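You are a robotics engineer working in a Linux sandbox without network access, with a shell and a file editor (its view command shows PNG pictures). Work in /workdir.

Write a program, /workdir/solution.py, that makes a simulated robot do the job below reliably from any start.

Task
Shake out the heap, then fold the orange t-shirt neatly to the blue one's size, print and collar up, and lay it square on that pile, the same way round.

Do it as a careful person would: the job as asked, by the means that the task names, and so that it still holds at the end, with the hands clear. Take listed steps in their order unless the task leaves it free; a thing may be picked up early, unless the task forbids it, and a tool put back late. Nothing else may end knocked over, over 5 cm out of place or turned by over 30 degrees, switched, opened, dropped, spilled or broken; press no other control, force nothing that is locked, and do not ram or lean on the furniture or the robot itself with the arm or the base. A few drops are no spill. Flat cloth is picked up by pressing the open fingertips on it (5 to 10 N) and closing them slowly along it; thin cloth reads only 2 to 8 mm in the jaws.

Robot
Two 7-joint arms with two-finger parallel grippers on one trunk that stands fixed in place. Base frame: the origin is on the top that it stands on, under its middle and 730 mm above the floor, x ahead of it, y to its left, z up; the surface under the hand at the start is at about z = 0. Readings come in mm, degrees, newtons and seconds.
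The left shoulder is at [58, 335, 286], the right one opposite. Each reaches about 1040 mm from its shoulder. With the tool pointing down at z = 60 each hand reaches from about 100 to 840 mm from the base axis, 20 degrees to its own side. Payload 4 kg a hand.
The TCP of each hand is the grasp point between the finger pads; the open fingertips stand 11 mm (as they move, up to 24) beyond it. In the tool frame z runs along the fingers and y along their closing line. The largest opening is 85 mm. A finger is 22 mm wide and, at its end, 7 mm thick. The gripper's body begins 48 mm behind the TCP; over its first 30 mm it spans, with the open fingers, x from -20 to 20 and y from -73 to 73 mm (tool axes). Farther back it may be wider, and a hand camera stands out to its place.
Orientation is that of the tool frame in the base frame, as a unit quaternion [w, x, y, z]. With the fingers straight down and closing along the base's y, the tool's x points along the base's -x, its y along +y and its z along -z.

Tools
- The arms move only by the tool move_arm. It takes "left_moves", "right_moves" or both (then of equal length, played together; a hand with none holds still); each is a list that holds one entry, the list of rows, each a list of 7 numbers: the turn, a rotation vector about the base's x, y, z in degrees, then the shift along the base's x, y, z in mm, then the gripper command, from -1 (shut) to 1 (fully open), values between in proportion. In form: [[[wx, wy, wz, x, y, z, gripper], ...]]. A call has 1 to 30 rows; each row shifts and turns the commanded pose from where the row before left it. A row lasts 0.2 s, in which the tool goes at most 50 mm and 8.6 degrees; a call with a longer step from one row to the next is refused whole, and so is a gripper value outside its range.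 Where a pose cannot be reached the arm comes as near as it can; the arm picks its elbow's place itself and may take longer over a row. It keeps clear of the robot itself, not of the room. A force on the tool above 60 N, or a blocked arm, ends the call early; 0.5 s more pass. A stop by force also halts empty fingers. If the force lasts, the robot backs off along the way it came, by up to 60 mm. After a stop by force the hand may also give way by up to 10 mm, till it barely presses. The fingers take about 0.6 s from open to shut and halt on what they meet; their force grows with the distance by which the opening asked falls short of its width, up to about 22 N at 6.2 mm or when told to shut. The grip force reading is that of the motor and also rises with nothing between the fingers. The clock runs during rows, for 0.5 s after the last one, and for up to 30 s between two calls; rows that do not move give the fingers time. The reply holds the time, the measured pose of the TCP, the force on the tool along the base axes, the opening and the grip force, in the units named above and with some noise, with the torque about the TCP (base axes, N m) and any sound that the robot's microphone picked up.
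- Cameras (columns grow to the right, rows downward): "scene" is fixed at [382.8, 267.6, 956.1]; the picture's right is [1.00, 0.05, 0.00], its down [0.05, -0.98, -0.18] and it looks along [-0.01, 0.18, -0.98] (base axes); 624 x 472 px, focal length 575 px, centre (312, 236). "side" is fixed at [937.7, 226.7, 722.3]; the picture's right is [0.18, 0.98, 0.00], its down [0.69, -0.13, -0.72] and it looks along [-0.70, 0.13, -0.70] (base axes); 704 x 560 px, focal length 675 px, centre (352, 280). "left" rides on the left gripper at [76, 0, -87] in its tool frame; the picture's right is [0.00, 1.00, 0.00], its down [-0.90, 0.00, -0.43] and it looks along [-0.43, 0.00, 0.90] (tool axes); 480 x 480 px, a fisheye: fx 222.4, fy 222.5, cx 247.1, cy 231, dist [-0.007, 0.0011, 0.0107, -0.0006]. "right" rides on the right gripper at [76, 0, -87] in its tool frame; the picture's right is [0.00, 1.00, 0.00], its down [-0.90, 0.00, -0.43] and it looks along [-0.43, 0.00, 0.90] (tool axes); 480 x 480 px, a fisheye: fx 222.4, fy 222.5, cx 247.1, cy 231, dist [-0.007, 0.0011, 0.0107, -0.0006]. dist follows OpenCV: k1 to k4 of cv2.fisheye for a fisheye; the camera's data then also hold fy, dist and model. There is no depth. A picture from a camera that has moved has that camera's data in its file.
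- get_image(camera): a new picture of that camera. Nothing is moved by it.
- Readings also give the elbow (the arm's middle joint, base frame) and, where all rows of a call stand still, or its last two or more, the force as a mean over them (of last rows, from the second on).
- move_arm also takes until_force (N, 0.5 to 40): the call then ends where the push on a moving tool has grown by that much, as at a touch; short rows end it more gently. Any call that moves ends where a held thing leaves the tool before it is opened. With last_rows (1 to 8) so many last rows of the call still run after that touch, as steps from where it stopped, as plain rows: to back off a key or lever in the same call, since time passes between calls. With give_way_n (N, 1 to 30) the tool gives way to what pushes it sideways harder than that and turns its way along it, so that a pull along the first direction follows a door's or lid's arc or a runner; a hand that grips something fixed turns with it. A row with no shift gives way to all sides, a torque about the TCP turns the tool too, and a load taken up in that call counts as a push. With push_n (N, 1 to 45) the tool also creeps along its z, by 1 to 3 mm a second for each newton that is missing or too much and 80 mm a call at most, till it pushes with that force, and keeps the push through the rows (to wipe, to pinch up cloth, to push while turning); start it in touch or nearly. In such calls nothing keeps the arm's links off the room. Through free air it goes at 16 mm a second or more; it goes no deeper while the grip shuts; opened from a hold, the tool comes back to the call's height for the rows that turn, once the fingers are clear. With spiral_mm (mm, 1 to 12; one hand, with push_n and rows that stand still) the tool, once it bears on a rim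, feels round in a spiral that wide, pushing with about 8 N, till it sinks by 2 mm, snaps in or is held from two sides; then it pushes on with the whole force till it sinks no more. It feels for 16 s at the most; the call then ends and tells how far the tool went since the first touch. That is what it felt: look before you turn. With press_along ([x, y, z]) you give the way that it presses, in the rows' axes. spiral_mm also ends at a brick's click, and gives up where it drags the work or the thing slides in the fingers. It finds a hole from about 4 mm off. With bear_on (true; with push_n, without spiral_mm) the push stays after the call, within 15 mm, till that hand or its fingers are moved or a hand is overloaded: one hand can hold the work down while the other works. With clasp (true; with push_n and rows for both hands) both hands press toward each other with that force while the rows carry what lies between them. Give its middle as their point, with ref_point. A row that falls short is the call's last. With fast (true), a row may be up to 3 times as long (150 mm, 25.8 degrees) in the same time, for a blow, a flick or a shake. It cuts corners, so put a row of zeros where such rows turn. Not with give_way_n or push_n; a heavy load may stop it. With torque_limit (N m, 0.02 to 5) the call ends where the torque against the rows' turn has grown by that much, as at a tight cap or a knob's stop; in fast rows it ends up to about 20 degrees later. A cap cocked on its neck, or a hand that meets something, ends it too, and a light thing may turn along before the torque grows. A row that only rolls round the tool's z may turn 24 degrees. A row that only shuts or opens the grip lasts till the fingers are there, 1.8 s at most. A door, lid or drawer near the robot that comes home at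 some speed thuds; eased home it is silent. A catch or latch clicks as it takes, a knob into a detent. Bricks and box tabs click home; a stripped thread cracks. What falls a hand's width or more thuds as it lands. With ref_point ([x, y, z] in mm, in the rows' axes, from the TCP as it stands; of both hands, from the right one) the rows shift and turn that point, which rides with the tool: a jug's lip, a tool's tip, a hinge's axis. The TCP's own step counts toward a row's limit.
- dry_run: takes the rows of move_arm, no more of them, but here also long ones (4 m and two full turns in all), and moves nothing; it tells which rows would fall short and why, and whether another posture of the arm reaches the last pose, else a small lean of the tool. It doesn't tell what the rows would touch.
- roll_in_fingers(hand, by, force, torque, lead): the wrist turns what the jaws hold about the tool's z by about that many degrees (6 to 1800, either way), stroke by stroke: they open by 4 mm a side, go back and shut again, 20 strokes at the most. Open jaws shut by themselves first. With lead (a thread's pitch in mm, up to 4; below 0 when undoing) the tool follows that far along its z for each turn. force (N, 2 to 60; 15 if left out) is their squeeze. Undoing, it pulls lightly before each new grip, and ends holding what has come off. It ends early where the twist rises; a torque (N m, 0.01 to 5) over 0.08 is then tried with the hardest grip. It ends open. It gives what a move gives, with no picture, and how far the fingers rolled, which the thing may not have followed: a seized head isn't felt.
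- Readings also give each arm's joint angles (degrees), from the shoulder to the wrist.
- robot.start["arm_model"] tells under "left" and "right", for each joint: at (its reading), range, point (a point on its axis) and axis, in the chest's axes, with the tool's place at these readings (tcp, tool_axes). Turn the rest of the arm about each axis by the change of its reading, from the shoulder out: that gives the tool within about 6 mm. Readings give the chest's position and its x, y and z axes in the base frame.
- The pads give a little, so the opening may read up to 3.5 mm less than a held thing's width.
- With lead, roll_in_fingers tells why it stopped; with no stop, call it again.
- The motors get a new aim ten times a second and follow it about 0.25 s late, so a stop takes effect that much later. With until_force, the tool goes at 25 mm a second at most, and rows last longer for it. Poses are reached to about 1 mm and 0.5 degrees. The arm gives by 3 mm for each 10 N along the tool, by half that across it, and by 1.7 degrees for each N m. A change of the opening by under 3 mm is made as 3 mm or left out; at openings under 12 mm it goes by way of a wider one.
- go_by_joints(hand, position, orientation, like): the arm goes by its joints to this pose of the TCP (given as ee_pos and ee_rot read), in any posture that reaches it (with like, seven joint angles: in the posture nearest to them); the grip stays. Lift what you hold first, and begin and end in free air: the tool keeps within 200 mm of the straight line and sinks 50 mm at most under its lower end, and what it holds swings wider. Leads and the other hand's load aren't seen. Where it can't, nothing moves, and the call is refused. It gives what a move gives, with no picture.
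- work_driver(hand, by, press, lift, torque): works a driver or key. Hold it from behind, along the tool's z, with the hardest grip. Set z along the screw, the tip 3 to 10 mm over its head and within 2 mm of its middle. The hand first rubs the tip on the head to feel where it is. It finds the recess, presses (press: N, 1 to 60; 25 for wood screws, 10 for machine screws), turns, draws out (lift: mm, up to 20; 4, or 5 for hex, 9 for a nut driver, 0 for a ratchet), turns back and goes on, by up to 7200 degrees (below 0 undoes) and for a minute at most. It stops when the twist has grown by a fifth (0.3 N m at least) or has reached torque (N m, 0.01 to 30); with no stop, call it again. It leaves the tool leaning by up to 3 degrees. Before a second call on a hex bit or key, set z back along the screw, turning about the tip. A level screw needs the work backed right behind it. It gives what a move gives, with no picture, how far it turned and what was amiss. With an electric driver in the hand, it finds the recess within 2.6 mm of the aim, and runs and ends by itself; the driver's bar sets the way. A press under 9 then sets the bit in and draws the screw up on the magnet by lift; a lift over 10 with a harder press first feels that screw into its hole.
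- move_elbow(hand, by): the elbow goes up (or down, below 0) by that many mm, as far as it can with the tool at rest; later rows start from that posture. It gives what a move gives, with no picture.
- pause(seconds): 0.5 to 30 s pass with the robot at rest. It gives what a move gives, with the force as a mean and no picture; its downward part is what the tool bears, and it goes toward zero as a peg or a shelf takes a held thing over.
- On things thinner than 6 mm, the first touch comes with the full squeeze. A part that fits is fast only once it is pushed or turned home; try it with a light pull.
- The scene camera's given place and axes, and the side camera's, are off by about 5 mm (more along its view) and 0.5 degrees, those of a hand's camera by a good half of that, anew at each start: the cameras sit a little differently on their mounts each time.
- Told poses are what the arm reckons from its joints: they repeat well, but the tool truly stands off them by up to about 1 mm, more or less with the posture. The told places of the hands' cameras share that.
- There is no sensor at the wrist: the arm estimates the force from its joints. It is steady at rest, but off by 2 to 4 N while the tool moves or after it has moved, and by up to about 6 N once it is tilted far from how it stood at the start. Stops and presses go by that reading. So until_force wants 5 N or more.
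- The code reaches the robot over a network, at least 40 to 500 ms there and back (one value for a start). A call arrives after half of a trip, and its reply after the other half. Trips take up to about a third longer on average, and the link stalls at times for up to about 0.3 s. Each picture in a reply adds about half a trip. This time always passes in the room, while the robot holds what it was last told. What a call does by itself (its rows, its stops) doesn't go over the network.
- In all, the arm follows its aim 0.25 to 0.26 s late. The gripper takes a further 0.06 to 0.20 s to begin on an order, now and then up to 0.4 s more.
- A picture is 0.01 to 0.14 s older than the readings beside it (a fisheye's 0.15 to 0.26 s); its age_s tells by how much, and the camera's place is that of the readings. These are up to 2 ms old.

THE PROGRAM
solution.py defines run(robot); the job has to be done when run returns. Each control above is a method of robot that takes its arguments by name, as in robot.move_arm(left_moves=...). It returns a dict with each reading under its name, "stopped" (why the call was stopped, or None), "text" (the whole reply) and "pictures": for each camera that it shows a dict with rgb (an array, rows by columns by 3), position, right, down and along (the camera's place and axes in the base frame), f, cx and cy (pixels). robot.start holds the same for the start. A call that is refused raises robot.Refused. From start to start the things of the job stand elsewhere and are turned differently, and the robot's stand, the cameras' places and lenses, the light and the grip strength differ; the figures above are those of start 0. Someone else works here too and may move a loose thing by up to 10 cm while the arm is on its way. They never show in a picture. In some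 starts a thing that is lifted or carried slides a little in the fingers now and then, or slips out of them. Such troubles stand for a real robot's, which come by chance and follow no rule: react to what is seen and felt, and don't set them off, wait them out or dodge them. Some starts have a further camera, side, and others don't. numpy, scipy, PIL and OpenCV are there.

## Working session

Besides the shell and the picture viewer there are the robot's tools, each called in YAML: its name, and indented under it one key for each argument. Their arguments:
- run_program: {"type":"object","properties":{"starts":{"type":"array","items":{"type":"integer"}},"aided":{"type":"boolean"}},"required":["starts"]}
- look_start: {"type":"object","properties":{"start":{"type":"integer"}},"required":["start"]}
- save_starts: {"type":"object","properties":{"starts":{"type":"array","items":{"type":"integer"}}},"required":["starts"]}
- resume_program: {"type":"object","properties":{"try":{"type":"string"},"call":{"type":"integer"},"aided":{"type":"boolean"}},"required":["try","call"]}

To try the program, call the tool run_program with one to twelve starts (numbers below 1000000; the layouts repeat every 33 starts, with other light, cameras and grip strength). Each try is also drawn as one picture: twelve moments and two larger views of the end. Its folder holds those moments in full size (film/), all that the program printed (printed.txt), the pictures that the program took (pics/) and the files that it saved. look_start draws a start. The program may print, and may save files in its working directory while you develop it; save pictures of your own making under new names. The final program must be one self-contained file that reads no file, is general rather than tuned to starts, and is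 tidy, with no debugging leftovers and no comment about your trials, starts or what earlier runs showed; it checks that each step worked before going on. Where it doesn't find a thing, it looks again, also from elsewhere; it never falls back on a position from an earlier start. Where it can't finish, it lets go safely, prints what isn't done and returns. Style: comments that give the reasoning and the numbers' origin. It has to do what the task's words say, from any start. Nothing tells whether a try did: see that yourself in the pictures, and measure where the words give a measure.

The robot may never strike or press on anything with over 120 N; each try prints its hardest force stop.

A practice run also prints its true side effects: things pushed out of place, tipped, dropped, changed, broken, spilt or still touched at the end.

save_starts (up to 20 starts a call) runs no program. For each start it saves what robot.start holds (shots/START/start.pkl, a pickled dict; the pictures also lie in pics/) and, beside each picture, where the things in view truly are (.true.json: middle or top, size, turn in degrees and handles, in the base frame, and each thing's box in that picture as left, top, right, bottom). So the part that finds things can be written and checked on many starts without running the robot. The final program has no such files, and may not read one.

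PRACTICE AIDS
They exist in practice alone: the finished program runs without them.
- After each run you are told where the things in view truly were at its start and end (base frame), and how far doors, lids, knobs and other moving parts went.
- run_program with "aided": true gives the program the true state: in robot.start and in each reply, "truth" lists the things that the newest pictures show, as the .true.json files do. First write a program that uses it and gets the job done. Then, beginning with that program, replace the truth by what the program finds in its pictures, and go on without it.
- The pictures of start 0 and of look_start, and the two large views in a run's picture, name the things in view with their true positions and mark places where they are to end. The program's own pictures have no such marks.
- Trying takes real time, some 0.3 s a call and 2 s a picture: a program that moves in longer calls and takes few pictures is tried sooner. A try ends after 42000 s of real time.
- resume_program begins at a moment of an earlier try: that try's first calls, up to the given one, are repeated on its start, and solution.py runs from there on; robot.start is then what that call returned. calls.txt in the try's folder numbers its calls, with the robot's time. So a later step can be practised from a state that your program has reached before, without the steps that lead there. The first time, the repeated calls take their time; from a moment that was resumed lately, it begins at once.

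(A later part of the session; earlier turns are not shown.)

```bash
cd /workdir; cat src/c_arms.py
```

```text
# ---------------------------------------------------------------- a model of the arms

# From robot.start["arm_model"]; the shut fingertips stand 24 mm beyond the TCP.
SHOULDERS = np.array([[60.0, 330.0, 286.0], [60.0, -330.0, 286.0]])
UPPER_ARM, FOREARM, TIP = 421.0, 314.0, 24.3
WRIST_TO_TIP = 309.5 + TIP
# The elbow's range keeps the wrist 243 to 735 mm from the shoulder, and the wrist bends
# by 117 degrees at most; these leave a margin.
NEAREST, FARTHEST, MOST_BEND = 275.0, 712.0, 104.0
# Nearer than this to the upright through the shoulder, the wrist makes the elbow swing round.
OVERHEAD = 60.0

# A pose is 7 numbers: the place of the shut fingertips, the bearing of the tool's x
# (the camera's side), the lean of the fingers from straight down as a vector, the opening.
XY, XYZ, Z, HEADING, LEAN, WIDTH = slice(0, 2), slice(0, 3), 2, 3, slice(4, 6), 6
UPRIGHT = np.zeros(2)


def pose(xy, z, heading, lean=UPRIGHT, width=0.0):
    xy = np.asarray(xy, float)
    parts = xy[..., 0], xy[..., 1], z, heading, lean[..., 0], lean[..., 1], width
    return np.stack(np.broadcast_arrays(*parts), -1)


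def altered(q, z=None, width=None, shift=UPRIGHT):
    return pose(q[..., XY] + shift, q[..., Z] if z is None else z, q[..., HEADING], q[..., LEAN],
                q[..., WIDTH] if width is None else width)


def track(*poses):
    """One hand's poses in a row; leading axes number alternatives."""
    return np.stack(np.broadcast_arrays(*poses), -2)


HOVER, TOUCH, SHUT, CARRY = 0, 1, 2, 3  # the steps that a pinching hand's track begins with

# Open jaws stand this wide: enough to gather a grip of cloth, and slim beside the other hand.
JAWS = 45.0
# An idle hand waits ahead of its own shoulder and outward, higher than the hands start.
PARKED = np.array([pose((400, 490), 360, 25, width=JAWS), pose((400, -490), 360, -25, width=JAWS)])


def orientation(q):
    flat = q.reshape(-1, 7)
    lean = Rotation.from_rotvec(np.c_[right_of(flat[:, LEAN]), np.zeros(len(flat))], degrees=True)
    return lean * Rotation.from_euler("xz", np.c_[np.full(len(flat), 180), flat[:, HEADING]], degrees=True)


def finger_axis(q):
    tilt = np.radians(length(q[..., LEAN]))[..., None]
    return np.concatenate([unit(q[..., LEAN]) * np.sin(tilt), -np.cos(tilt)], -1)


def azimuth(hand, xy):
    return bearing(xy - SHOULDERS[hand, XY])


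def angle_between(a, b):
    return np.degrees(np.arccos(dot(unit(a), unit(b)).clip(-1, 1)))


def raised_elbow(hand, wrist):
    line = wrist - SHOULDERS[hand]
    span = length(line).clip(150, UPPER_ARM + FOREARM - 1)[..., None]
    line = unit(line)
    along = (span ** 2 + UPPER_ARM ** 2 - FOREARM ** 2) / (2 * span)
    up = unit([0, 0, 1] - line * line[..., 2:])
    return SHOULDERS[hand] + along * line + np.sqrt(UPPER_ARM ** 2 - along ** 2) * up


def within_reach(hand, q, line=None):
    """The pose with the fingers leant, along a line if given, just so far that elbow and wrist stay in range."""
    q = q.copy()
    outward = unit(q[..., XY] - SHOULDERS[hand, XY])
    line = outward if line is None else line * np.sign(dot(line, outward))[..., None]
    for _ in range(8):
        fingers = finger_axis(q)
        wrist = q[..., XYZ] - WRIST_TO_TIP * fingers
        span = length(wrist - SHOULDERS[hand])
        bend = angle_between(wrist - raised_elbow(hand, wrist), fingers)
        ahead = dot(wrist[..., XY] - SHOULDERS[hand, XY], outward)
        easing = np.minimum(0.6 * (bend - MOST_BEND), np.degrees((ahead - OVERHEAD) / WRIST_TO_TIP)).clip(0)
        more = np.degrees((span - span.clip(NEAREST, FARTHEST)) / WRIST_TO_TIP) + easing
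        q[..., LEAN] += line * more.clip(-12, 12)[..., None]
    return q


def posture(hand, q):
    """Tool axes, wrist and elbow of an arm that holds its elbow up."""
    axes = orientation(q).as_matrix().reshape(q.shape[:-1] + (3, 3))
    wrist = q[..., XYZ] - WRIST_TO_TIP * axes[..., 2]
    return axes, wrist, raised_elbow(hand, wrist)


# An arm as a chain of balls: four on the upper arm, two on the forearm, then those of the hand as
# (x, y and z from the wrist, share of the opening added to y, radius): its body, two cameras, two fingers.
HAND_BALLS = np.array([(0, 0, 0, 0, 58), (0, 0, 80, 0, 48), (0, 0, 160, 0, 48), (0, 0, 220, 0, 42),
                       (76, 0, 222, 0, 28), (-50, 0, 150, 0, 35)]
                      + [(0, side * y, z, side * share, radius) for side in (1, -1)
                         for y, z, share, radius in ((42, 238, 0.06, 25), (15, 281, 0.5, 19), (1, 322, 0.5, 12))])
BALL_RADII = np.r_[55, 55, 55, 65, 50, 50, HAND_BALLS[:, 4]]
UPPER, LOWER, HAND = slice(0, 3), slice(3, None), slice(7, None)
# The two arms' columns and the camera post between them.
FIXED_BALLS = np.array([[x, y, z, 50] for x, y, _ in SHOULDERS for z in range(30, 300, 64)]
                       + [[0, 0, 30, 48]] + [[0, 0, z, 28] for z in range(90, 900, 60)], float)


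def shortening(width):
    """The fingers swing on links of 57 mm, so open ones end higher than shut ones."""
    return 57 - np.sqrt(57 ** 2 - (width / 2 - 5.5) ** 2)


def balls(hand, axes, wrist, elbow, width):
    shoulder = SHOULDERS[hand]
    arm = np.stack([shoulder + (elbow - shoulder) * k for k in (0.25, 0.5, 0.75, 1)]
                   + [elbow + (wrist - elbow) * k for k in (1 / 3, 2 / 3)], -2)
    share, width = HAND_BALLS[:, 3], width[..., None]
    parts = HAND_BALLS[:, XYZ] + np.stack([0 * share * width, share * width, -2 * np.abs(share) * shortening(width)], -1)
    return np.concatenate([arm, wrist[..., None, :] + parts @ np.swapaxes(axes, -1, -2)], -2).astype(np.float32)


def gap(a, radii_a, b, radii_b):
    b = b.astype(np.float32)
    squared = dot(a, a)[..., :, None] + dot(b, b)[..., None, :] - 2 * a @ np.swapaxes(b, -1, -2)
    return (np.sqrt(np.abs(squared)) - np.add.outer(radii_a, radii_b).astype(np.float32)).min((-1, -2))


def clearance(body, obstacles):
    """The gap between an arm's balls and things given as (map of the distance from it, its height)."""
    return np.min([np.full(body.shape[:-1], 999.0)] + [
        np.hypot(lookup(distance, body[..., XY]).clip(0), (body[..., Z] - top).clip(0)) - BALL_RADII
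        for distance, top in obstacles], (0, -1))


MOST_STRAIN = 12


def strain(plans, obstacles):
    """How awkward plans [..., hand, step, pose] are: under 1 is easy, over MOST_STRAIN is not tried."""
    between = [plans[..., :-1, :] + np.diff(plans, axis=-2) * k for k in (1 / 3, 2 / 3)]
    plans = np.concatenate([plans] + between, -2)
    cost, bodies = 0, []
    for hand in (0, 1):
        asked = plans[..., hand, :, :]
        q = within_reach(hand, asked)
        axes, wrist, elbow = posture(hand, q)
        body = balls(hand, axes, wrist, elbow, q[..., WIDTH])
        span = length(wrist - SHOULDERS[hand])
        bend = angle_between(wrist - elbow, axes[..., 2])
        ahead = dot(wrist[..., XY] - SHOULDERS[hand, XY], toward(azimuth(hand, q[..., XY])))
        hinge = np.cross(axes[..., 2], wrist - elbow)
        roll = q[..., HEADING] - azimuth(hand, q[..., XY])
        roll += wrap(np.degrees(np.arctan2(-dot(hinge, axes[..., 0]), dot(hinge, axes[..., 1]))) - roll)
        # Leant along their closing line, open fingers don't both reach the table.
        pinching = (q[..., Z] < 8) * (q[..., WIDTH] > 40)
        uneven = np.abs(dot(q[..., LEAN] - asked[..., LEAN], axes[..., XY, 1])) * pinching
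        lean = length(q[..., LEAN])
        cost = (cost + excess(span, FARTHEST + 3, 5) + excess(-span, 3 - NEAREST, 8) + excess(OVERHEAD - ahead, -50, 20)
                + excess(bend, MOST_BEND + 1, 3) + excess(-bend, -22, 14)  # a straight wrist is singular
                + excess(np.abs(roll), 145, 8) + excess(np.abs(roll), 60, 300)  # joint 7 ends at 175
                + excess(lean, 0, 35) + excess(lean * pinching, 20, 6) + excess(uneven, 0, 1.5)
                + excess(-gap(body[..., LOWER, :], BALL_RADII[LOWER], FIXED_BALLS[:, XYZ], FIXED_BALLS[:, 3]), -40, 7.5)
                + excess(-gap(body[..., HAND, :], BALL_RADII[HAND], body[..., UPPER, :], BALL_RADII[UPPER]), -30, 11)
                + excess(-clearance(body, obstacles), -8, 2.3))
        bodies.append(body)
    cost = cost + excess(-gap(bodies[0], BALL_RADII, bodies[1], BALL_RADII), -70, 15)
    return 0.85 * cost.max(-1) + 0.15 * cost.mean(-1)


def both(hand, own, other):
    """Plans from the track of one hand and that of the other."""
    pair = np.broadcast_arrays(own, other)
    return np.stack(pair[::-1] if hand else pair, -3)


def either_way(first, second):
    """Plans with each hand on either track."""
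    return np.stack([both(0, first, second), both(1, first, second)])


def alone(own):
    """Plans with either hand on the track and the other one parked."""
    return np.stack([both(hand, own, PARKED[1 - hand]) for hand in (0, 1)])


def pinching_hands(plans):
    """Which hands of plans [..., hand, step, pose] begin by coming down on the cloth."""
    return plans[..., HOVER, Z] - plans[..., :SHUT, Z].min(-1) > 50


def wrist_choices(plans):
    """Four versions of each plan, and which of them are distinct.

    The jaws work the same half a turn on, so a pinching hand has a choice of its two mildest rolls.
    Where it has to lean, it does so about its closing line, so that both fingers touch down.
    """
    plans, free = plans.copy(), pinching_hands(plans)
    flips = np.zeros((2,) + plans.shape)
    for hand in (0, 1):
        own = plans[..., hand, :, :][free[..., hand]]
        if len(own):
            touch = own[:, TOUCH]
            lean = within_reach(hand, touch, toward(touch[:, HEADING]))[:, LEAN] - touch[:, LEAN]
            lean = unit(lean) * length(lean).clip(0, 45)[:, None]
            own[:, :CARRY, LEAN] += lean[:, None]
            own[:, :CARRY, Z] += corner_drop(lean)[:, None]
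            roll = own[..., HEADING] - azimuth(hand, own[..., XY])
            middle = (roll.max(-1) + roll.min(-1))[:, None] / 2
            own[..., HEADING] += wrap(middle, 180) - middle
            plans[..., hand, :, :][free[..., hand]] = own
            flips[hand][..., hand, :, HEADING][free[..., hand]] = -np.copysign(180, wrap(middle, 180))
    return (np.stack([plans, plans + flips[0], plans + flips[1], plans + flips[0] + flips[1]]),
            np.stack([np.ones_like(free[..., 0]), free[..., 0], free[..., 1], free.all(-1)]))


def corner_drop(lean):
    """How much lower than its middle a leant fingertip's corner is; the tip's flat is 14 mm wide."""
    return 7 * np.radians(length(lean))


# ---------------------------------------------------------------- moving

TRAVEL = 85  # mm a row for empty hands in free air


class Arms:
    """Turns poses into rows and keeps track of what was last commanded."""

    def __init__(self, robot):
        self.robot = robot
        self.reading = robot.start
        self.obstacles = []
        self.aim = np.array([self.measured(hand) for hand in (0, 1)])

    def read(self, hand, name):
        return np.array(self.reading[f"{HANDS[hand]}_{name}"], float)

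    def joint_sense(self, hand):
        """The arms are mirrored: joints 1 and 7 of the left one count clockwise."""
        return 1 if hand else -1

    def measured(self, hand):
        turn = Rotation.from_quat(np.roll(self.read(hand, "ee_rot"), -1))
        axis = turn.apply([0, 0, 1])
        tip = self.read(hand, "ee_pos") + TIP * axis
        lean = unit(axis[XY]) * angle_between(axis, np.array([0, 0, -1.0]))
        upright = Rotation.from_rotvec([*right_of(-lean), 0], degrees=True) * turn
        about = azimuth(hand, tip[XY]) + self.joint_sense(hand) * self.read(hand, "joint angles")[6]
        heading = about + wrap(bearing(upright.apply([1, 0, 0])) - about)
        return pose(tip[XY], tip[Z], heading, lean, min(self.read(hand, "opening"), 85.0))

    def body(self, hand):
        q = self.measured(hand)
        return balls(hand, *posture(hand, q)[:2], self.read(hand, "elbow"), q[WIDTH])

    def approaches(self, goals):
        """Ways from here to goals [..., hand, pose]: straight, and with empty hands swinging apart to turn."""
        here = np.broadcast_to(self.aim, goals.shape)
        halfway = (here + goals) / 2
        apart = pose((goals[..., XY] + PARKED[:, XY]) / 2, PARKED[:, Z], goals[..., HEADING], goals[..., LEAN], goals[..., WIDTH])
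        return np.stack([track(here, via, goals) for via in (halfway, np.where(here[..., [WIDTH]] > 0, apart, halfway))])

    def rated(self, plans, from_here=False):
        """Plans [..., hand, step, pose] with the best rolls of the wrists, and their strain."""
        def rate(some):
            cost = strain(some, self.obstacles)
            fair = cost < 4 * MOST_STRAIN
            if from_here and fair.any():
                cost[fair] = np.maximum(cost[fair], strain(self.approaches(some[fair, :, 0]), self.obstacles).min(0))
            return cost

        choices, distinct = wrist_choices(plans)
        tried = choices[distinct]
        cost = np.full(distinct.shape, np.inf)
        cost[distinct] = np.concatenate([rate(tried[k:k + 100]) for k in range(0, len(tried), 100)])
        return np.take_along_axis(choices, cost.argmin(0)[None, ..., None, None, None], 0)[0], cost.min(0)

    def approach(self, plan):
        """The plan with the easier way to its first step put before it."""
        ways = self.approaches(plan[:, 0])
        return np.concatenate([ways[(strain(ways, self.obstacles) + (0, 1)).argmin()][:, 1:2], plan], 1)

    def easiest(self, plans, extra=0.0, limit=MOST_STRAIN):
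        """The safe plan with the least strain plus extra cost, and its index."""
        plans, cost = self.rated(plans, from_here=True)
        # A posture that is awkward already must not keep the arms from leaving it.
        limit = max(limit, strain(track(self.aim), self.obstacles) + 4)
        if cost.min() > limit:
            raise NoRoom("the arms have no room for the next step")
        best = np.unravel_index(np.where(cost > limit, np.inf, cost + extra).argmin(), cost.shape)
        return plans[best], best

    def holds(self, hand):
        """Empty jaws shut to 0.0 mm; a single layer of the shirt reads over 1 mm."""
        return self.aim[hand, WIDTH] == 0 and self.read(hand, "opening") > 0.6

    def steps(self, start, goal, stride, turn):
        """Poses [step, hand] from start to goal, at most a stride and a turn apart."""
        def at(shares):
            line = start + (goal - start) * shares[:, None, None]
            return np.stack([within_reach(hand, line[:, hand]) for hand in (0, 1)], 1)

        shares = np.linspace(0, 1, 61)
        change = np.diff(at(shares), axis=0)
        swing = np.hypot(change[..., HEADING], length(change[..., LEAN]))
        effort = np.r_[0, np.cumsum(np.maximum(length(change[..., XYZ]) / stride, swing / turn).max(1) + 1e-9)]
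        count = max(1, int(np.ceil(effort[-1] - 1e-3)))
        return at(np.interp(np.linspace(0, effort[-1], count + 1)[1:], effort, shares))

    def follow(self, plan, stride=48, fast=False, **options):
        """Move through plan [hand, step, pose]; stride is in mm a row, one value or one a step."""
        poses = [self.aim]
        goals = np.swapaxes(plan, 0, 1)
        for start, goal, pace in zip([self.aim, *goals], goals, np.broadcast_to(stride, len(goals))):
            poses.extend(self.steps(start, goal, pace, 13 if fast else 7.8))
        for hand, way in enumerate(np.swapaxes(poses, 0, 1)):
            gaps = clearance(balls(hand, *posture(hand, way), way[:, WIDTH]), self.obstacles)
            if gaps.min() < min(gaps[0], 0) - 3:
                raise NoRoom("something stands in the hands' way")
        rows, ends = [], []
        for before, after in zip(poses, poses[1:]):
            turn = (orientation(after) * orientation(before).inv()).as_rotvec(degrees=True)
            shift = (after - before)[:, XYZ] - TIP * (finger_axis(after) - finger_axis(before))
            size = max(length(turn).max() / 8.5, length(shift).max() / 49.5) / (3 if fast else 1)
            parts = int(size) + 1
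            grip = 5 * np.rint(after[:, WIDTH] / 5) / 42.5 - 1  # the jaws don't follow steps under 3 mm
            rows += [np.c_[turn / parts, shift / parts, grip]] * parts
            ends += [before + (after - before) * (k + 1) / parts for k in range(parts)]
        for first in range(0, len(rows), 30):
            part = np.array(rows[first:first + 30])
            try:
                self.reading = self.robot.move_arm(left_moves=[part[:, 0].tolist()], right_moves=[part[:, 1].tolist()],
                                                   fast=fast, **options)
            except self.robot.Refused as refusal:
                raise NoRoom(f"the robot refused a move ({refusal})") from refusal
            self.aim = ends[first + len(part) - 1].copy()
            # A pressed hand gives 3 mm for 10 N, so 20 mm off means that the rows weren't played.
            missed = max(length(self.measured(hand)[XYZ] - self.aim[hand, XYZ]) for hand in (0, 1)) > 20
            if self.reading["stopped"] or missed or "out of reach" in self.reading["text"]:
                for hand in (0, 1):
                    self.aim[hand, :WIDTH] = self.measured(hand)[:WIDTH]
                if self.reading["stopped"] or missed or first + 30 < len(rows):
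                    return False
        return True

    def must_follow(self, plan, stride=48, fast=False):
        if not self.follow(plan, stride, fast):
            raise Setback(f"a move ended early ({self.reading['stopped'] or 'out of reach'})")

    def twisted(self, hand):
        """How far the joints along the upper arm and the forearm have wound up."""
        joints = np.abs(self.read(hand, "joint angles"))
        return max(joints[2], joints[4] - 30)

    def settle(self, hand, q):
        """Rolling the wrist makes the elbow drift sideways; take up a pose the way strain() expects it."""
        q = within_reach(hand, q)
        axes, wrist, elbow = posture(hand, q)
        if max(length(self.read(hand, "elbow") - elbow), length((self.aim[hand] - q)[XYZ]), self.twisted(hand)) < 45:
            return
        ahead = azimuth(hand, wrist[XY])
        upper, sense = elbow - SHOULDERS[hand], self.joint_sense(hand)
        like = [sense * ahead, np.degrees(np.arctan2(upper[XY] @ toward(ahead), upper[Z])), 0,
                angle_between(upper, wrist - elbow), 0, angle_between(wrist - elbow, axes[:, 2]),
                sense * (q[HEADING] - ahead)]
        try:
            self.reading = self.robot.go_by_joints(
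                hand=HANDS[hand], position=(q[XYZ] - TIP * axes[:, 2]).tolist(),
                orientation=np.roll(orientation(q).as_quat()[0], 1).tolist(), like=[float(a) for a in like])
        except self.robot.Refused:
            return
        self.aim[hand, :WIDTH] = self.measured(hand)[:WIDTH]
```

```bash
cd /workdir; cat src/d_scene.py src/e_tracks.py
```

```text
# ---------------------------------------------------------------- knowing the table

# From this height a hand camera takes in the whole flat shirt, at 2 mm a pixel.
EYE_HEIGHT = 490.0
# The middle of what both arms reach, then places round it to look at for what is missing.
MIDDLE = np.array([380.0, 0.0])
ELSEWHERE = np.array([MIDDLE, (400, 400), (450, -350), (650, 0), (200, 0)])
CLOTH_EDGE = 4.0  # the height of the shirt's outline where it lies on the table
# The ironing board's top is 131 mm above the table's; what stands on it begins 115 mm in and is 281 high.
BOARD_TOP, IRON_INSET, IRON_TOP = 131.0, 115.0, 281.0


class Scene:
    """What the hand cameras have shown so far of the table and the pile."""

    def __init__(self, robot, arms):
        self.robot, self.arms = robot, arms
        self.votes, self.pale_votes = np.zeros((2, *MAP_XY.shape[:2]), int)
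        self.table = self.blue = np.zeros(MAP_XY.shape[:2], bool)
        self.edge = self.things = self.lane = self.air = self.pile = None
        self.pile_sizes = []

    def photograph(self, hands):
        bodies = [np.c_[self.arms.body(hand), BALL_RADII + 10] for hand in (0, 1)]
        views = []
        for hand in hands:
            picture = self.robot.get_image(camera=HANDS[hand])["pictures"][HANDS[hand]]
            views.append(View(picture, np.vstack([bodies[1 - hand], bodies[hand][:2], FIXED_BALLS])))
        self.add_to_maps(views)
        return views

    def add_to_maps(self, views):
        bare = False
        for view in views:
            wood, seen = view.shows("wood", 0)
            self.votes += 2 * wood.astype(int) - (seen & ~view.shows("orange", 0)[0])
            bare = bare | opened(wood, 16)  # the blurred edges of the print have the wood's colour too
            pale, seen = view.shows("pale", BOARD_TOP)
            self.pale_votes += 3 * pale.astype(int) - seen
        # The table top is convex, so the hull of its wood also spans what lies on it.
        wood = main_patch(opened(self.votes > 0, 24), length(MAP_XY - MIDDLE) < 400)
        if wood.any():
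            self.table = filled(hull(outline(wood)))
        blue = agreed(views, "blue", PILE_TOP - 6, self.table)  # its round edge is widest under the top
        self.blue = opened(self.table & (blue | self.blue & ~bare), 40)
        self.pile = find_folded(views, "blue", PILE_TOP - 6, filled(hull(outline(blue)))) if blue.any() else None
        if self.pile:
            self.pile_sizes.append(self.pile.size + 12)  # the last 6 mm of that edge are too dark to show their colour
            self.pile.size = np.median(self.pile_sizes, 0)
        self.map_obstacles()

    def map_obstacles(self):
        """The ironing board stands right at that edge of the table beyond which it is pale."""
        board = np.full(MAP_XY.shape[:2], 999.0)
        if self.table.any():
            corners = cv2.approxPolyDP(hull(outline(self.table)).astype(np.float32), 8, True)[:, 0]
            for a, b in zip(corners, np.roll(corners, -1, 0)):
                out = right_of(unit(b - a))
                beyond = filled(np.array([a + 30 * out, b + 30 * out, b + 130 * out, a + 130 * out]))
                if length(b - a) > 300 and self.pale_votes[beyond].sum() > 0:
                    board = np.minimum(board, (a - MAP_XY) @ out)
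        # The margins are the maps' error; under the blue shirt the green one sticks out by up to 10 mm.
        self.arms.obstacles = [(board - 6, BOARD_TOP + 10), (board + IRON_INSET - 20, IRON_TOP + 10),
                               (-depth_inside(self.blue) - 8, PILE_TOP - 6)]
        columns = np.min([length(MAP_XY - ball[XY]) - ball[3] for ball in FIXED_BALLS if ball[Z] < 50], 0)
        self.air = np.minimum(board, columns + 20)
        # Cloth may lap over the table's edge or the pile a little, but never over the robot's columns.
        self.edge, self.things = depth_inside(self.table), np.minimum(3 * (columns - 10), -depth_inside(self.blue))
        # Sliding cloth pushes what it meets, but is stiff enough to stand out over the edge.
        self.lane = np.minimum(self.edge + 60, self.things)

    def look(self, target, hands=(0, 1)):
        """Photograph a place from as nearly above it as the arms allow."""
        offsets = np.vstack([[0, 0], *(radius * toward(np.arange(0, 360, 30)) for radius in (150, 280))])
        lean = -unit(offsets) * np.degrees(np.arctan(length(offsets) / EYE_HEIGHT))[:, None]
        stands, slants = [q[None] for q in self.arms.aim], [np.zeros(1)] * 2
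        for hand in hands:
            q = pose(target + offsets, EYE_HEIGHT, azimuth(hand, target + offsets), lean, JAWS)
            q[:, XYZ] += orientation(q).apply([-76, 0, 87 + TIP])  # from the camera to the fingertips
            stands[hand], slants[hand] = q, (length(offsets) / 280) ** 2
        plan, _ = self.arms.easiest(both(0, stands[0][:, None, None], stands[1][None, :, None]), np.add.outer(*slants))
        self.arms.follow(self.arms.approach(plan), TRAVEL, fast=True)
        for hand in hands:
            if not self.arms.reading["stopped"]:
                self.arms.settle(hand, plan[hand, -1])
        return self.photograph(hands)

    def survey(self):
        """Map the table round the robot; returns roughly where the orange shirt lies."""
        views = self.photograph((0, 1))
        views += self.look(MIDDLE)
        masks = [agreed([view], "orange", CLOTH_EDGE, self.table) for view in views]
        mask = max(masks, key=area)
        return MAP_XY[mask].mean(0) if mask.any() else MIDDLE

    def find_orange(self, near, z):
        """Views that show the whole orange shirt, and its patch."""
        for target in [near, *ELSEWHERE]:
            for _ in range(2):
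                views = self.look(target)
                mask = agreed(views, "orange", z, self.table)
                if area(mask) < 80 ** 2:
                    break
                if seen_whole(views, z, mask):
                    return views, mask
                target = MAP_XY[mask].mean(0)
        raise Stuck("the orange t-shirt is nowhere to be seen on the table")

    def find_cloth(self, near):
        return Cloth(*self.find_orange(near, CLOTH_EDGE), CLOTH_EDGE)

    def find_pile(self):
        for target in [MIDDLE, *ELSEWHERE]:
            self.look(0.8 * MAP_XY[self.blue].mean(0) + 0.2 * target if self.blue.any() else target)
            if self.pile:
                return self.pile
        raise Stuck("the folded blue t-shirt is nowhere to be seen")

    def crowding(self, points, margin=20):
        """A cost for points [..., point, xy] that come close to the table's edge or to a thing on it."""
        lack = np.maximum(margin - lookup(self.edge, points), np.maximum(margin, -10) - lookup(self.things, points))
        return excess(lack, 0, 8).max(-1)

    def room_along(self, shape, routes):
        """The least room round a shape that slides along routes [route, step, (x, y, bearing)]."""
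        shares = np.linspace(0, 1, 13)[:, None, None, None]
        stands = (routes[:, :-1] + shares * np.diff(routes, axis=1))[..., None, :]
        return lookup(self.lane, placed(shape, stands[..., XY], toward(stands[..., 2]))).min((0, 2, 3))

    def least_room(self, shape, start):
        """The room that a sliding shape has to keep, unless it has less to begin with."""
        return min(22, lookup(self.lane, placed(shape, start[XY], toward(start[2]))).min() - 5)

    def routes(self, shape, start, goals, costs):
        """Free routes on which a shape slides from start to one of the goals, each (x, y, bearing), and their costs.

        A route may also end at its corner, since one hand can't always go the whole way.
        """
        least = self.least_room(shape, start)
        best = np.argsort(costs + 1e6 * (self.room_along(shape, track(goals, goals)) <= least))[:12]
        goals, costs = np.tile(goals[best], (2, 1)), np.tile(costs[best], 2)
        goals[:, 2] = start[2] + (goals[:, 2] - start[2]) % 360 - np.repeat((0, 360), len(best))
        detours = np.vstack([[0, 0], *(radius * toward(np.arange(0, 360, 45)) for radius in (60, 130, 220))])
        corners = np.array([start + (goals - start) * (along, along, turned) + [*detour, 0]
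                            for detour, along, turned in itertools.product(detours, (0, 0.5), (0, 0.5, 1))])
        routes = track(start, corners, goals).reshape(-1, 3, 3)
        legs = length(np.diff(routes, axis=1) / (100, 100, 30))
        room = self.room_along(shape, routes)
        costs = np.tile(costs, len(corners)) + legs.sum(1) + excess(50 - room, 0, 10)
        free = np.flatnonzero(room > least)
        if not len(free):
            raise NoRoom("there is no free way to slide the shirt")
        best = free[costs[free].argsort()[:300]]
        return np.concatenate([routes[best], routes[best][:, [0, 1, 1]]]), np.r_[costs[best], costs[best] + 8 + legs[best, 1]]

    def snagging(self, left, right):
        """A cost for cloth that hangs between points [..., step, xy] and comes near the board or a column."""
        points = left[..., None, :] + (right - left)[..., None, :] * np.linspace(0, 1, 9)[:, None]
        return excess(25 - lookup(self.air, points), 0, 12).max((-1, -2))

    def sites(self, shape, count, margin=20):
        """The roomiest places for a shape near the arms' middle, as origins and axes."""
        grid = MIDDLE + np.array(list(itertools.product(range(-240, 241, 15), range(-360, 361, 15))))
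        found = []
        for axis in toward(np.arange(0, 360, 15)):
            origins = grid - placed(np.mean(shape, 0), 0, axis)
            cost = self.crowding(placed(shape, origins[:, None], axis), margin) + (length(grid - MIDDLE) / 200) ** 2
            for _ in range(count):
                best = cost.argmin()
                found.append([*origins[best], *axis, cost[best]])
                cost[length(grid - grid[best]) < 40] = np.inf
        found = np.array(found)
        found = found[found[:, 4] <= max(found[:, 4].min() + 30, np.sort(found[:, 4])[len(found) // 4])]
        return found[:, :2], found[:, 2:4]

    def good_sites(self, shape, margin, cost_at, origins, axes):
        """Origins and axes for a shape round those where cost_at(origins, axes) is least, and how crowded they are.

        Room is scarce, so the best of a coarse set of sites are shifted and turned a little, again and again.
        """
        nudges = np.array([(0, 0, 0), *np.eye(3), *-np.eye(3), *itertools.product((-0.7, 0.7), repeat=3)])
        for step in (36, 20, 10, None):
            crowding = self.crowding(placed(shape, origins[:, None], axes[:, None]), margin)
            if step is None:
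                return origins, axes, crowding
            cost, best = cost_at(origins, axes) + crowding, []
            for _ in range(6):  # the best, but not all alike
                best.append(cost.argmin())
                cost[length(origins - origins[best[-1]]) + 3 * angle_between(axes, axes[best[-1]]) < 2 * step] = np.inf
            origins = (origins[best, None] + step * nudges[:, XY]).reshape(-1, 2)
            axes = toward((bearing(axes[best, None]) + step / 4 * nudges[:, 2]).ravel())

    def best_site(self, shape, margin, plans_at):
        """The best plan that lays out a shape, and its axis; plans_at gives plans [choice, site] and extra costs."""
        def brushing(origins, axes):
            """Cloth never trails quite as planned, and what brushes along the pile turns the top shirt."""
            return excess(45 - lookup(self.things, placed(shape, origins[:, None], axes[:, None])).clip(0), 0, 22).max(-1)

        def cost_at(origins, axes):
            plans, extra = plans_at(origins, axes)
            cost = self.arms.rated(plans)[1]
            return (cost + extra + 100 * excess(cost, MOST_STRAIN - 2, 1)).min(0) + brushing(origins, axes)

        origins, axes, crowding = self.good_sites(shape, margin, cost_at, *self.sites(shape, 8, margin))
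        plans, extra = plans_at(origins, axes)
        plan, (_, site) = self.arms.easiest(plans, extra + crowding + brushing(origins, axes))
        return plan, axes[site]


# ---------------------------------------------------------------- the hands' tracks

# A pinch sets one finger this far inside the cloth's edge and the other just outside it.
BITE = 34.0
LAYER = 1.3  # one layer of the cloth under a fingertip
GIVE = 0.3  # the arm yields this many mm for each N along the tool
PRESS = 7.0
TOE = 1.5


def pinch_poses(edge, inward, layers=2, bite=BITE, splay=UPRIGHT, ground=0.0):
    """Above an edge, on it, and shut on it.

    The hand moves inward as the jaws close, so the inner finger stands still and
    the outer one gathers the edge: the rest of the cloth stays where it lies.
    """
    width = 5 * round(bite / 5) + 10
    z = ground + layers * LAYER - PRESS * GIVE + corner_drop(splay)
    # Lean so that the outer finger, which has no cloth under it, comes near the table too.
    step = max(layers * LAYER - TOE, 0)
    lean = splay + inward * np.degrees(step / width)
    heading = bearing(inward) + 90
    middle = edge + inward * (bite - width / 2)
    return [pose(middle, ground + 120, heading, lean, width), pose(middle, z - step / 2 - shortening(width), heading, lean, width),
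            pose(middle + inward * (width / 2 - 2), z - step / 2 + 0.3, heading, lean)]


# A tip can be pinched from somewhat aside too, where the arm has no room for more.
SKEWS = np.array([0, -30, 30, -60, 60, -90, 90])
SKEW_COSTS = np.abs(SKEWS / 25)


def tip_tracks(tips, outward):
    return np.array([track(*pinch_poses(tips - outward * abs(skew) / 5, -toward(bearing(outward) + skew), 3)) for skew in SKEWS])


def lay_poses(grip, heading, end, way, hang, wipe):
    """From a grip up till the cloth hangs free, then down a slope that trails it out behind the hand.

    The slope is flatter than 45 degrees, so the cloth is dragged a little, which
    turns its lowest edge backward and pulls it straight.
    """
    return [altered(grip, z=min(0.75 * hang, 330)),
            pose(end - way * hang, min(hang + 110, 540), heading),
            pose(end - way * (hang + DRAG), hang + 20, heading),
            pose(end - way * 70, 75, heading),
            *release_poses(end, way, 20, heading, wipe=wipe)]


DRAG = 60
LIFTED, HANGING, TOUCHDOWN, LAID = CARRY, CARRY + 1, CARRY + 2, CARRY + 4
WIPE = 40
# How wide the jaws open to let go. The loop gathered from a stack of layers
# springs apart and stays wedged between them unless they open wide.
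NARROW, WIDE = 35, 65


def release_poses(end, way, z, heading, lean=UPRIGHT, width=NARROW, wipe=WIPE):
    """Down, open while going on, and away.

    The rear finger stays nearly in place as the jaws open; going on, it wipes
    the pinched edge over, so that it falls flat.
    """
    return [pose(end, z, heading, lean), pose(end + way * (width / 2 - 7.5), z - 3, heading, lean, width),
            pose(end + way * wipe, z - 6, heading, lean, width),
            pose(end + way * (2.3 * wipe - WIPE), z + 90, heading, lean, max(width, JAWS))]


def pair_plans(grips, ends, ways, lines, span, hang, wipe=WIPE):
    """Plans that take cloth with both hands and lay it along ways, the left hand at +line, the right at -line."""
    before = wrap(bearing(grips[0, SHUT, XY] - grips[1, SHUT, XY]) - 90)
    turn = wrap(bearing(lines) - 90) - before  # the way round in which the arms don't cross
    return np.stack([track(*grip, *lay_poses(grip[SHUT], grip[SHUT, HEADING] + turn, ends + side * lines * span / 2,
                                             ways, hang, wipe)) for grip, side in zip(grips, (1, -1))], -3)


CORNER_INSET = 15.0  # half a finger's width and the cameras' error


def hem_track(corner, other, inward):
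    """The jaws have to close along the shirt; pinched aslant, the hem stays rolled up."""
    return track(*pinch_poses(corner + unit(other - corner) * CORNER_INSET, inward))


KEY_STEPS = [HOVER, TOUCH, SHUT, -2, -1]  # enough of a fold to judge it by
ROUNDING = 10.0  # cloth that a fold's round bend takes up beyond a sharp crease


def fold_track(edge, inward, travel, layers, z, arch, bite=BITE, splay=UPRIGHT, aside=0.0, **release):
    """Take an edge and lay it down 'travel' farther in, on an arc that rises 'arch' above the straight way."""
    grip = pinch_poses(edge, inward, layers, bite, splay)
    heading = grip[SHUT][..., HEADING]
    reach = max(travel / 2 - bite, 5)
    arc = [pose(placed((aside * a / np.pi, travel / 2 - reach * np.cos(a)), edge, inward),
                z * a / np.pi + arch * np.sin(a), heading, splay) for a in np.radians([45, 90, 135])]
    # Hands that draw the cloth apart on their way go on doing so as they let go.
    end, way = placed((aside, travel / 2 + reach), edge, inward), placed((aside / 40, 1), 0, inward)
    return track(*grip, *arc, *release_poses(end, way, z, heading, splay, **release))


def flap_track(origin, axis, side, half_width, point, home, inset=0.0):
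    """Fold a point (out, along) of a side's edge to the mirror image of its home, where it first lay.

    The hem end is made narrower, so that the collar end covers it after the last fold.
    """
    at_hem = point[1] < ARMPIT[1] / 2
    crease = half_width - 8 * at_hem
    move = np.subtract((2 * crease + ROUNDING - home[0], home[1]), point)
    inward = placed(unit(move) * (side, 1), 0, axis)
    travel = length(move) - 2 * inset
    # The arc is too flat to drag the rest along. A wipe would push the sleeve's long flap out of square.
    return fold_track(placed(np.multiply(point, (side, 1)), origin, axis) + inset * inward, inward, travel, 2,
                      22 if at_hem else 28, 0.55 * max(travel / 2 - BITE, 5) + 20, wipe=WIPE if at_hem else 10)


# Where a thing is in the way at a sleeve's tip, the sleeve is pinched this much farther in.
SLEEVE_INSET = 25.0

# The collar's ends stand out, so the shoulders beside them are taken with a deeper bite.
SHOULDER_BITE = 45.0
# Hands that work side by side lean apart by this much, and may both lean one way besides.
SPLAY = 14.0
COMMON_LEANS = (0, -SPLAY, SPLAY)


ARC, ARC_EXTRA, FOLD_WIDTH, FOLD_Z, FOLD_WIPES = 95.0, -6.0, 60, 36, (45, 20)
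def cross_fold_plans(collar, inward, half_width, packet_length):
    """Both hands fold the strip's collar end over its hem end. They take it where the sides lie on it.

    The strip is stiff: on an arc much lower than half the packet's length it pushes the hem half along.
    """
    # The collar's tips end the strip, 8 mm beyond the shoulders. The hands part by 12 mm to keep the top smooth.
    return np.concatenate([
        either_way(*(fold_track(placed((side * (half_width - 20), 8), collar, inward), inward, 2 * (packet_length + ARC_EXTRA), 4, FOLD_Z, ARC + 18 - FOLD_Z / 2,
                                SHOULDER_BITE, right_of(inward) * (lean - side * SPLAY), 6 * side, width=FOLD_WIDTH, wipe=wipe)
                     for side in (1, -1)))
        for wipe in FOLD_WIPES for lean in COMMON_LEANS])


PACKET_LAYERS = 8
# The packet is held this far from its fold, which is 30 mm inside the edge of its shorter hem half.
HOLD = 147.0
# Where the two hands are, from the pile's far edge, when the hanging packet starts down. Beyond the edge
# is best, for then the packet is drawn straight; but one hand may not reach that far.
TOUCHDOWNS = np.array([(-45, -45), (-45, -20), (-35, 0), (-25, 20), (-10, 35), (5, 50), (20, 65)])
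TOUCHDOWNS = np.vstack([TOUCHDOWNS, TOUCHDOWNS[1:, ::-1]])
# The hands' lean aside at the packet and at the pile, and forward where the pile lies close to an arm's column.
STACK_LEANS = np.array(list(itertools.product(COMMON_LEANS, COMMON_LEANS, (0, 30))))
LAY_BACK = 25.0  # the hands lean back by this much as the packet comes down, to reach beyond the pile
LAY_HEIGHT, LAY_SHORT = PILE_TOP + 60, 10.0
STRETCH = 6.0  # each hand draws the packet this much outward, so that it doesn't sag between them
LAY_WIPE = 30.0


def stack_plans(centres, axes, size, pile, touchdown):
    """Both hands lift the packet by its open end and lay it on the pile, fold first.

    Shoulders and hem are held together, so no fold can open.
    """
    half_span, bite = min(size[0], pile.size[0]) / 2 - 23, np.clip(size[1] - 10 - HOLD, 50, 75)
    lines, across = right_of(axes), right_of(pile.axis)  # toward the left hand
    before = wrap(bearing(lines) - 90) + 90
    turn = wrap(bearing(across) - 90) + 90 - before  # the way round in which the arms don't cross
    folds = centres - axes * size[1] / 2
    goal = pile.centre - pile.axis * (size[1] / 2 - 5)  # hanging makes the packet 10 mm longer
    hang = PILE_TOP + HOLD + 12  # the round fold stretches as it hangs
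    taut = half_span + STRETCH
    narrowed = np.sqrt(taut ** 2 - np.ptp(touchdown) ** 2 / 4)

    def hand_track(hand, first_lean, last_lean, forward):
        side, start = (1, -1)[hand], touchdown[hand]
        grip = pinch_poses(folds + axes * (HOLD + bite) + side * half_span * lines, -axes, PACKET_LAYERS, bite,
                           lines * (first_lean - side * SPLAY))
        carried = []
        for share in np.linspace(0, 1, 4):
            line, heading = toward(before + share * turn), grip[SHUT][..., HEADING] + share * turn
            middle = (1 - share) * (folds + 50 * axes) + share * (goal + (touchdown.mean() + 90) * pile.axis)
            lean = line * ((1 - share) * first_lean + share * last_lean - side * SPLAY) + share * (forward - LAY_BACK) * pile.axis
            carried.append(pose(middle + side * (half_span + share * STRETCH) * line, hang + 30, heading, lean))
        slope = [(narrowed, start, hang + 20), (narrowed, max(start + 5, 10), hang - 26), (taut, HOLD - LAY_SHORT - 25, LAY_HEIGHT + 12)]
        carried += [pose(placed((side * s, t), goal, pile.axis), z, heading, lean) for s, t, z in slope]
        end = within_reach(hand, pose(placed((side * taut, HOLD - LAY_SHORT), goal, pile.axis), LAY_HEIGHT, heading, lean + LAY_BACK * pile.axis))
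        # In a leant hand one of the opening fingers sinks; the front one may, once it is past the pile.
        sinks = WIDE / 2 * finger_axis(end)[..., XY] @ pile.axis
        shift, wipe = (15, 15) if forward else (WIDE / 2 - 5, LAY_WIPE)  # next to a column there is no room to wipe
        wipe = wipe * placed((side / 10, 1), 0, pile.axis)
        return track(*grip, *carried, end, altered(end, LAY_HEIGHT + np.abs(sinks), WIDE, shift * pile.axis),
                     altered(end, LAY_HEIGHT + np.maximum(sinks, 0), WIDE, wipe),
                     altered(end, LAY_HEIGHT + 50, WIDE, wipe - 0.7 * forward * pile.axis))

    return np.array([both(0, hand_track(0, *leans), hand_track(1, *leans)) for leans in STACK_LEANS])


# Where two hands may press on the flat or the side-folded shirt, as (across, along) from its middle.
PRESS_PAIRS = np.array([[(0, -110), (0, 110)], [(0, -160), (0, 160)], [(0, -160), (0, 40)], [(0, -40), (0, 160)],
                        [(-30, -110), (30, 110)], [(30, -110), (-30, 110)], [(-100, 0), (100, 0)]])


def slide_track(routes, layers, at=(0, 0)):
    """Press with wide open jaws on a point of the cloth and slide that along routes [..., step, (x, y, bearing)]."""
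    steps = pose(placed(at, routes[..., XY], toward(routes[..., 2])),
                 layers * LAYER - PRESS * GIVE - shortening(85), routes[..., 2], width=85)
    first, last = steps[..., :1, :], steps[..., -1:, :]
    return np.concatenate([altered(first, z=120), first, steps, altered(last, z=120)], -2)


def moved_plans(plans, start, goals):
    """Plans [goal, ...] for cloth that has been slid from start to goals, each (x, y, bearing)."""
    goals = goals.reshape((-1,) + (1,) * (plans.ndim - 1) + (3,))
    old, new = toward(start[2]), toward(goals[..., 2])
    moved = pose(placed(local(plans[..., XY], start[XY], old), goals[..., XY], new), plans[..., Z],
                 plans[..., HEADING] + goals[..., 2] - start[2], placed(local(plans[..., LEAN], 0, old), 0, new),
                 plans[..., WIDTH])
    return np.where(pinching_hands(plans)[..., None, None], moved, plans)
```

```bash
cd /workdir; cat dev/exp.py dev/tail.py dev/mk.sh dev/ed.py; ls runs
```

```text
# ======================= experiments (development only) =======================
FORCE=0;NEXT=[]
_cs=Job.check_stack
def check_stack(self):
    global FORCE
    try: _cs(self)
    finally:
        if NEXT: v=NEXT.pop(0);globals().update(v);say('NEXT',v)
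    say('CHECK passed')
    if FORCE:
        FORCE-=1;raise Setback('forced')
Job.check_stack=check_stack


# ======================= development only =======================
import os, sys, time, pickle, traceback
class Halt(BaseException): pass
def say(*a):
    with open('log.txt','a') as f: print(*a,file=f)
def ints(x): return str(np.rint(np.asarray(x,float)).astype(int).tolist()).replace(' ','')
class Spy:
    def __init__(s,r,cap):
        s.r=r;s.Refused=r.Refused;s.t0=time.time();s.cap=cap;s.n=0;s.T=s.B=None;s.t=0
        s.start=r.start if 'left_ee_pos' in r.start else r.pause(seconds=0.5)
    def note(s,tag,r):
        s.n+=1
        for t in r.get('truth') or []:
            if 'orange' in t['name']:s.T=t
            if 'blue t' in t['name']:s.B=t
        if 'time' not in r:return r
        s.t=r['time'];st=[f.name for f in traceback.extract_stack() if f.name not in('note','follow','must_follow','move_arm','w')]
        say(s.n,'.'.join(st[-2:]),tag,'t',r['time'],'real %.0f'%(time.time()-s.t0),*['| %s z%.1f F%s w%s'%(ints(r[h+'_ee_pos'][:2]),r[h+'_ee_pos'][2],ints(r[h+'_ft_force']),r[h+'_opening']) for h in HANDS],(r['stopped'] or '')[:110])
        say('    #q',*[ints(r[h+'_joint angles']) for h in HANDS])
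        for l in r['text'].split('\n'):
            if l and not l.startswith(('time','left_','right_','chest','left joints','right joints','stopped')): say('    !',l[:220])
        if s.T: say('    #T',ints(s.T['own_corners']),ints(s.T['neck']),{k:v for k,v in s.T.items() if k not in('own_corners','neck','name','box','corners','centre')})
        if time.time()-s.t0>s.cap: raise Halt()
        return r
    def move_arm(s,**k): return s.note('[%d]'%len(k['left_moves'][0]),s.r.move_arm(**k))
    def pause(s,**k): return s.note('',s.r.pause(**k))
    def get_image(s,**k): return s.note('',s.r.get_image(**k))
    def go_by_joints(s,**k):
        try: return s.note(k['hand']+ints(k['like']),s.r.go_by_joints(**k))
        except s.Refused as e: say('    ! refused',str(e)[:200]);raise
def hook(owner,name,after=None,before=None):
    f=getattr(owner,name)
    def w(*a,**k):
        if before: before(*a,**k)
        r=f(*a,**k)
        if after: after(r,*a,**k)
        return r
    setattr(owner,name,w)
def why(a,plans,k):
    P=a.rated(plans[k][None],True)[0][0];P=np.concatenate([a.aim[:,None],P],1);n=P.shape[1];t=np.arange(0,n-.99,1/3)
    Q=np.stack([[np.interp(t,range(n),P[h,:,j]) for j in range(7)] for h in(0,1)]).transpose(0,2,1);B=[];o={}
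    for h in(0,1):
        q=within_reach(h,Q[h]);ax,w,e=posture(h,q);b=balls(h,ax,w,e,q[:,6]);B.append(b);sp=length(w-SHOULDERS[h]);be=angle_between(w-e,ax[...,2]);hi=np.cross(ax[...,2],w-e)
        ro=q[:,3]-azimuth(h,q[:,:2]);ro+=wrap(np.degrees(np.arctan2(-dot(hi,ax[...,0]),dot(hi,ax[...,1])))-ro);pi=(q[:,2]<8)*(q[:,6]>40);le=length(q[:,LEAN])
        for nm,v in dict(far=excess(sp,FARTHEST+3,5),near=excess(-sp,3-NEAREST,8),bend=excess(be,MOST_BEND+1,3),straight=excess(-be,-22,14),roll=excess(abs(ro),145,8),lean=excess(le,0,35)+excess(le*pi,20,6),uneven=excess(abs(dot(q[:,LEAN]-Q[h][:,LEAN],ax[:,XY,1]))*pi,0,1.5),
            fixed=excess(-gap(b[:,LOWER],BALL_RADII[LOWER],FIXED_BALLS[:,XYZ],FIXED_BALLS[:,3]),-40,9),own=excess(-gap(b[:,HAND],BALL_RADII[HAND],b[:,UPPER],BALL_RADII[UPPER]),-30,11),obst=excess(-clearance(b,a.obstacles),-8,2.3)).items():o['LR'[h]+nm]=v
    o['arms']=excess(-gap(B[0],BALL_RADII,B[1],BALL_RADII),-70,15)
    say('   why',*['%s %.0f@%.1f'%(k,v.max(),t[v.argmax()]-1) for k,v in o.items() if v.max()>1.5])
_run=run
def run(robot):
    G=globals();n=int(os.getcwd().split('start')[-1].split('_')[0]) if 'start' in os.getcwd() else 0
    v=VARIANTS.get(n,{});G.update(v);say('variant',v);spy=Spy(robot,CAP);e=Arms.easiest
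    def easy(a,plans,extra=0.,*more):
        who=[f.name for f in traceback.extract_stack() if f.name not in('easy','best_site','make_fold','w','slide','tow')][-1];c=a.rated(plans,True)[1] if who!='look' or MOCK else 0
        try:r=e(a,plans,extra,*more)
        except NoRoom: say('plan',who,'- NO%.0f'%np.min(c));why(a,plans,np.unravel_index(c.argmin(),c.shape)) if MOCK else 0;raise
        if who!='look' or MOCK: say('plan',who,ints(r[1]),'%.0f/%.0f'%(c[r[1]],(c+extra)[r[1]]))
        if MOCK and c[r[1]]>4: why(a,plans,r[1])
        return r
    Arms.easiest=easy;MOCK='mock' in os.getcwd()
    def shot(views,sc,*a,**k):
        pickle.dump(dict(views=[(v.camera,v.layers['clear']>0) for v in views],T=spy.T,B=spy.B,table=np.packbits(sc.table),t=spy.t),open('look_%03d.pkl'%spy.n,'wb'))
        if sc.pile and spy.B: say('pile',spy.n,ints(sc.pile.size),'off',ints(local(sc.pile.centre,np.array(spy.B['centre'][:2]),toward(spy.B['yaw']+90))),'%.1f'%wrap(bearing(sc.pile.axis)-spy.B['yaw']-90))
    hook(Scene,'photograph',shot)
    def room(j,cloth,plans,*a):
        c=j.arms.rated(plans)[1];k=np.unravel_index(c.argmin(),c.shape);say('room: strain %.0f cramped %.0f key %.0f'%(c[k],j.cramped(plans)[k],j.arms.rated(plans[...,KEY_STEPS,:])[1].min()));why(j.arms,plans,k)
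    hook(Job,'make_room',before=room)
    hook(Cloth,'__init__',lambda r,c,*a:say('cloth',spy.n,'overlap %.3f'%c.overlap,'flat',c.flat(),'up',c.print_up,ints(c.origin),ints(bearing(c.axis)),'hems',len(c.hems())))
    hook(Box,'__init__',lambda r,b,*a:sys._getframe(3).f_code.co_name!='photograph' and say('box',spy.n,ints(b.centre),ints(bearing(b.axis)),ints(b.size),'out %.0f full %.2f'%(b.sticks_out,b.fullness)))
    hook(Setback,'__init__',lambda r,s,*a:say('SETBACK',*a))
    hook(Job,'misfit',lambda r,j,b:say('RESULT misfit %.0f off'%r,ints(local(b.centre,j.pile.centre,j.pile.axis)),'turn %.0f'%wrap(bearing(b.axis)-bearing(j.pile.axis)),ints(b.size),'out %.0f full %.2f'%(b.sticks_out,b.fullness),'print %.0f'%((b.point(0,.5)-b.print_at)@b.axis)))
    def snap(*a,**k):
        for c in('side','scene'):
            try: spy.get_image(camera=c)
            except robot.Refused: pass
    if SNAP:
        late=lambda *a,**k:any(f.name in('stack',) for f in traceback.extract_stack()) and snap()
        hook(Job,'carry',late);hook(Job,'pinch',late);hook(Job,'release',late);hook(Job,'fold',snap)
    try:_run(spy)
    except Halt: say('HALT')
    except Exception: say(traceback.format_exc())
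    say('END t',spy.t,spy.T,spy.B)
cd /workdir/dev; OMP_NUM_THREADS=1 python3 mock.py "$1" > /tmp/mock.out 2>&1; sed 's/, -[0-9]*,/,/' /tmp/mock.out | sort -n | uniq -c | cut -c7-190
def ed(p,*pairs):
    p='/workdir/'+p;s=open(p).read()
    for a,b in zip(pairs[::2],pairs[1::2]):
        if isinstance(a,tuple):
            i=s.index(a[0]);j=s.index(a[1],i) if a[1] else len(s);s=s[:i]+b+s[j:]
        else:
            assert a in s,a;s=s.replace(a,b)
    open(p,'w').write(s)
003_start5
004_start14
004_start18
004_start21
004_start5
005_start14
005_start16
005_start18
005_start21
005_start38
005_start42
005_start47
005_start49
005_start5
005_start51
005_start54
005_start9
006_start66
006_start68
006_start69
006_start77
006_start80
006_start83
006_start88
006_start89
006_start91
006_start92
006_start95
006_start97
007_start100
007_start102
007_start107
007_start108
007_start110
007_start113
007_start115
007_start116
007_start117
007_start118
007_start120
007_start122
008_start11
008_start14
008_start16
008_start17
008_start19
008_start21
008_start22
008_start23
008_start26
008_start3
008_start8
008_start9
009_start0
009_start1
009_start12
009_start15
009_start2
009_start20
009_start28
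009_start30
009_start5
009_start6
009_start7
009_start9
010_start132
010_start133
010_start134
010_start135
010_start136
010_start138
010_start140
010_start144
010_start146
010_start151
010_start152
010_start158
011_start137
011_start139
011_start141
011_start143
011_start145
011_start147
011_start149
011_start154
011_start156
011_start159
011_start160
011_start166
012_start198
012_start199
012_start201
012_start202
012_start203
012_start204
012_start207
012_start213
012_start214
012_start220
012_start225
012_start226
013_start233
013_start239
013_start243
013_start245
013_start248
013_start249
013_start251
013_start254
013_start256
013_start260
013_start262
013_start263
014_start270
014_start271
014_start274
014_start275
014_start277
014_start281
014_start283
014_start285
014_start288
014_start290
014_start292
014_start294
015_start300
015_start301
015_start303
015_start306
015_start310
015_start313
015_start315
015_start317
015_start318
015_start319
015_start322
015_start325
```

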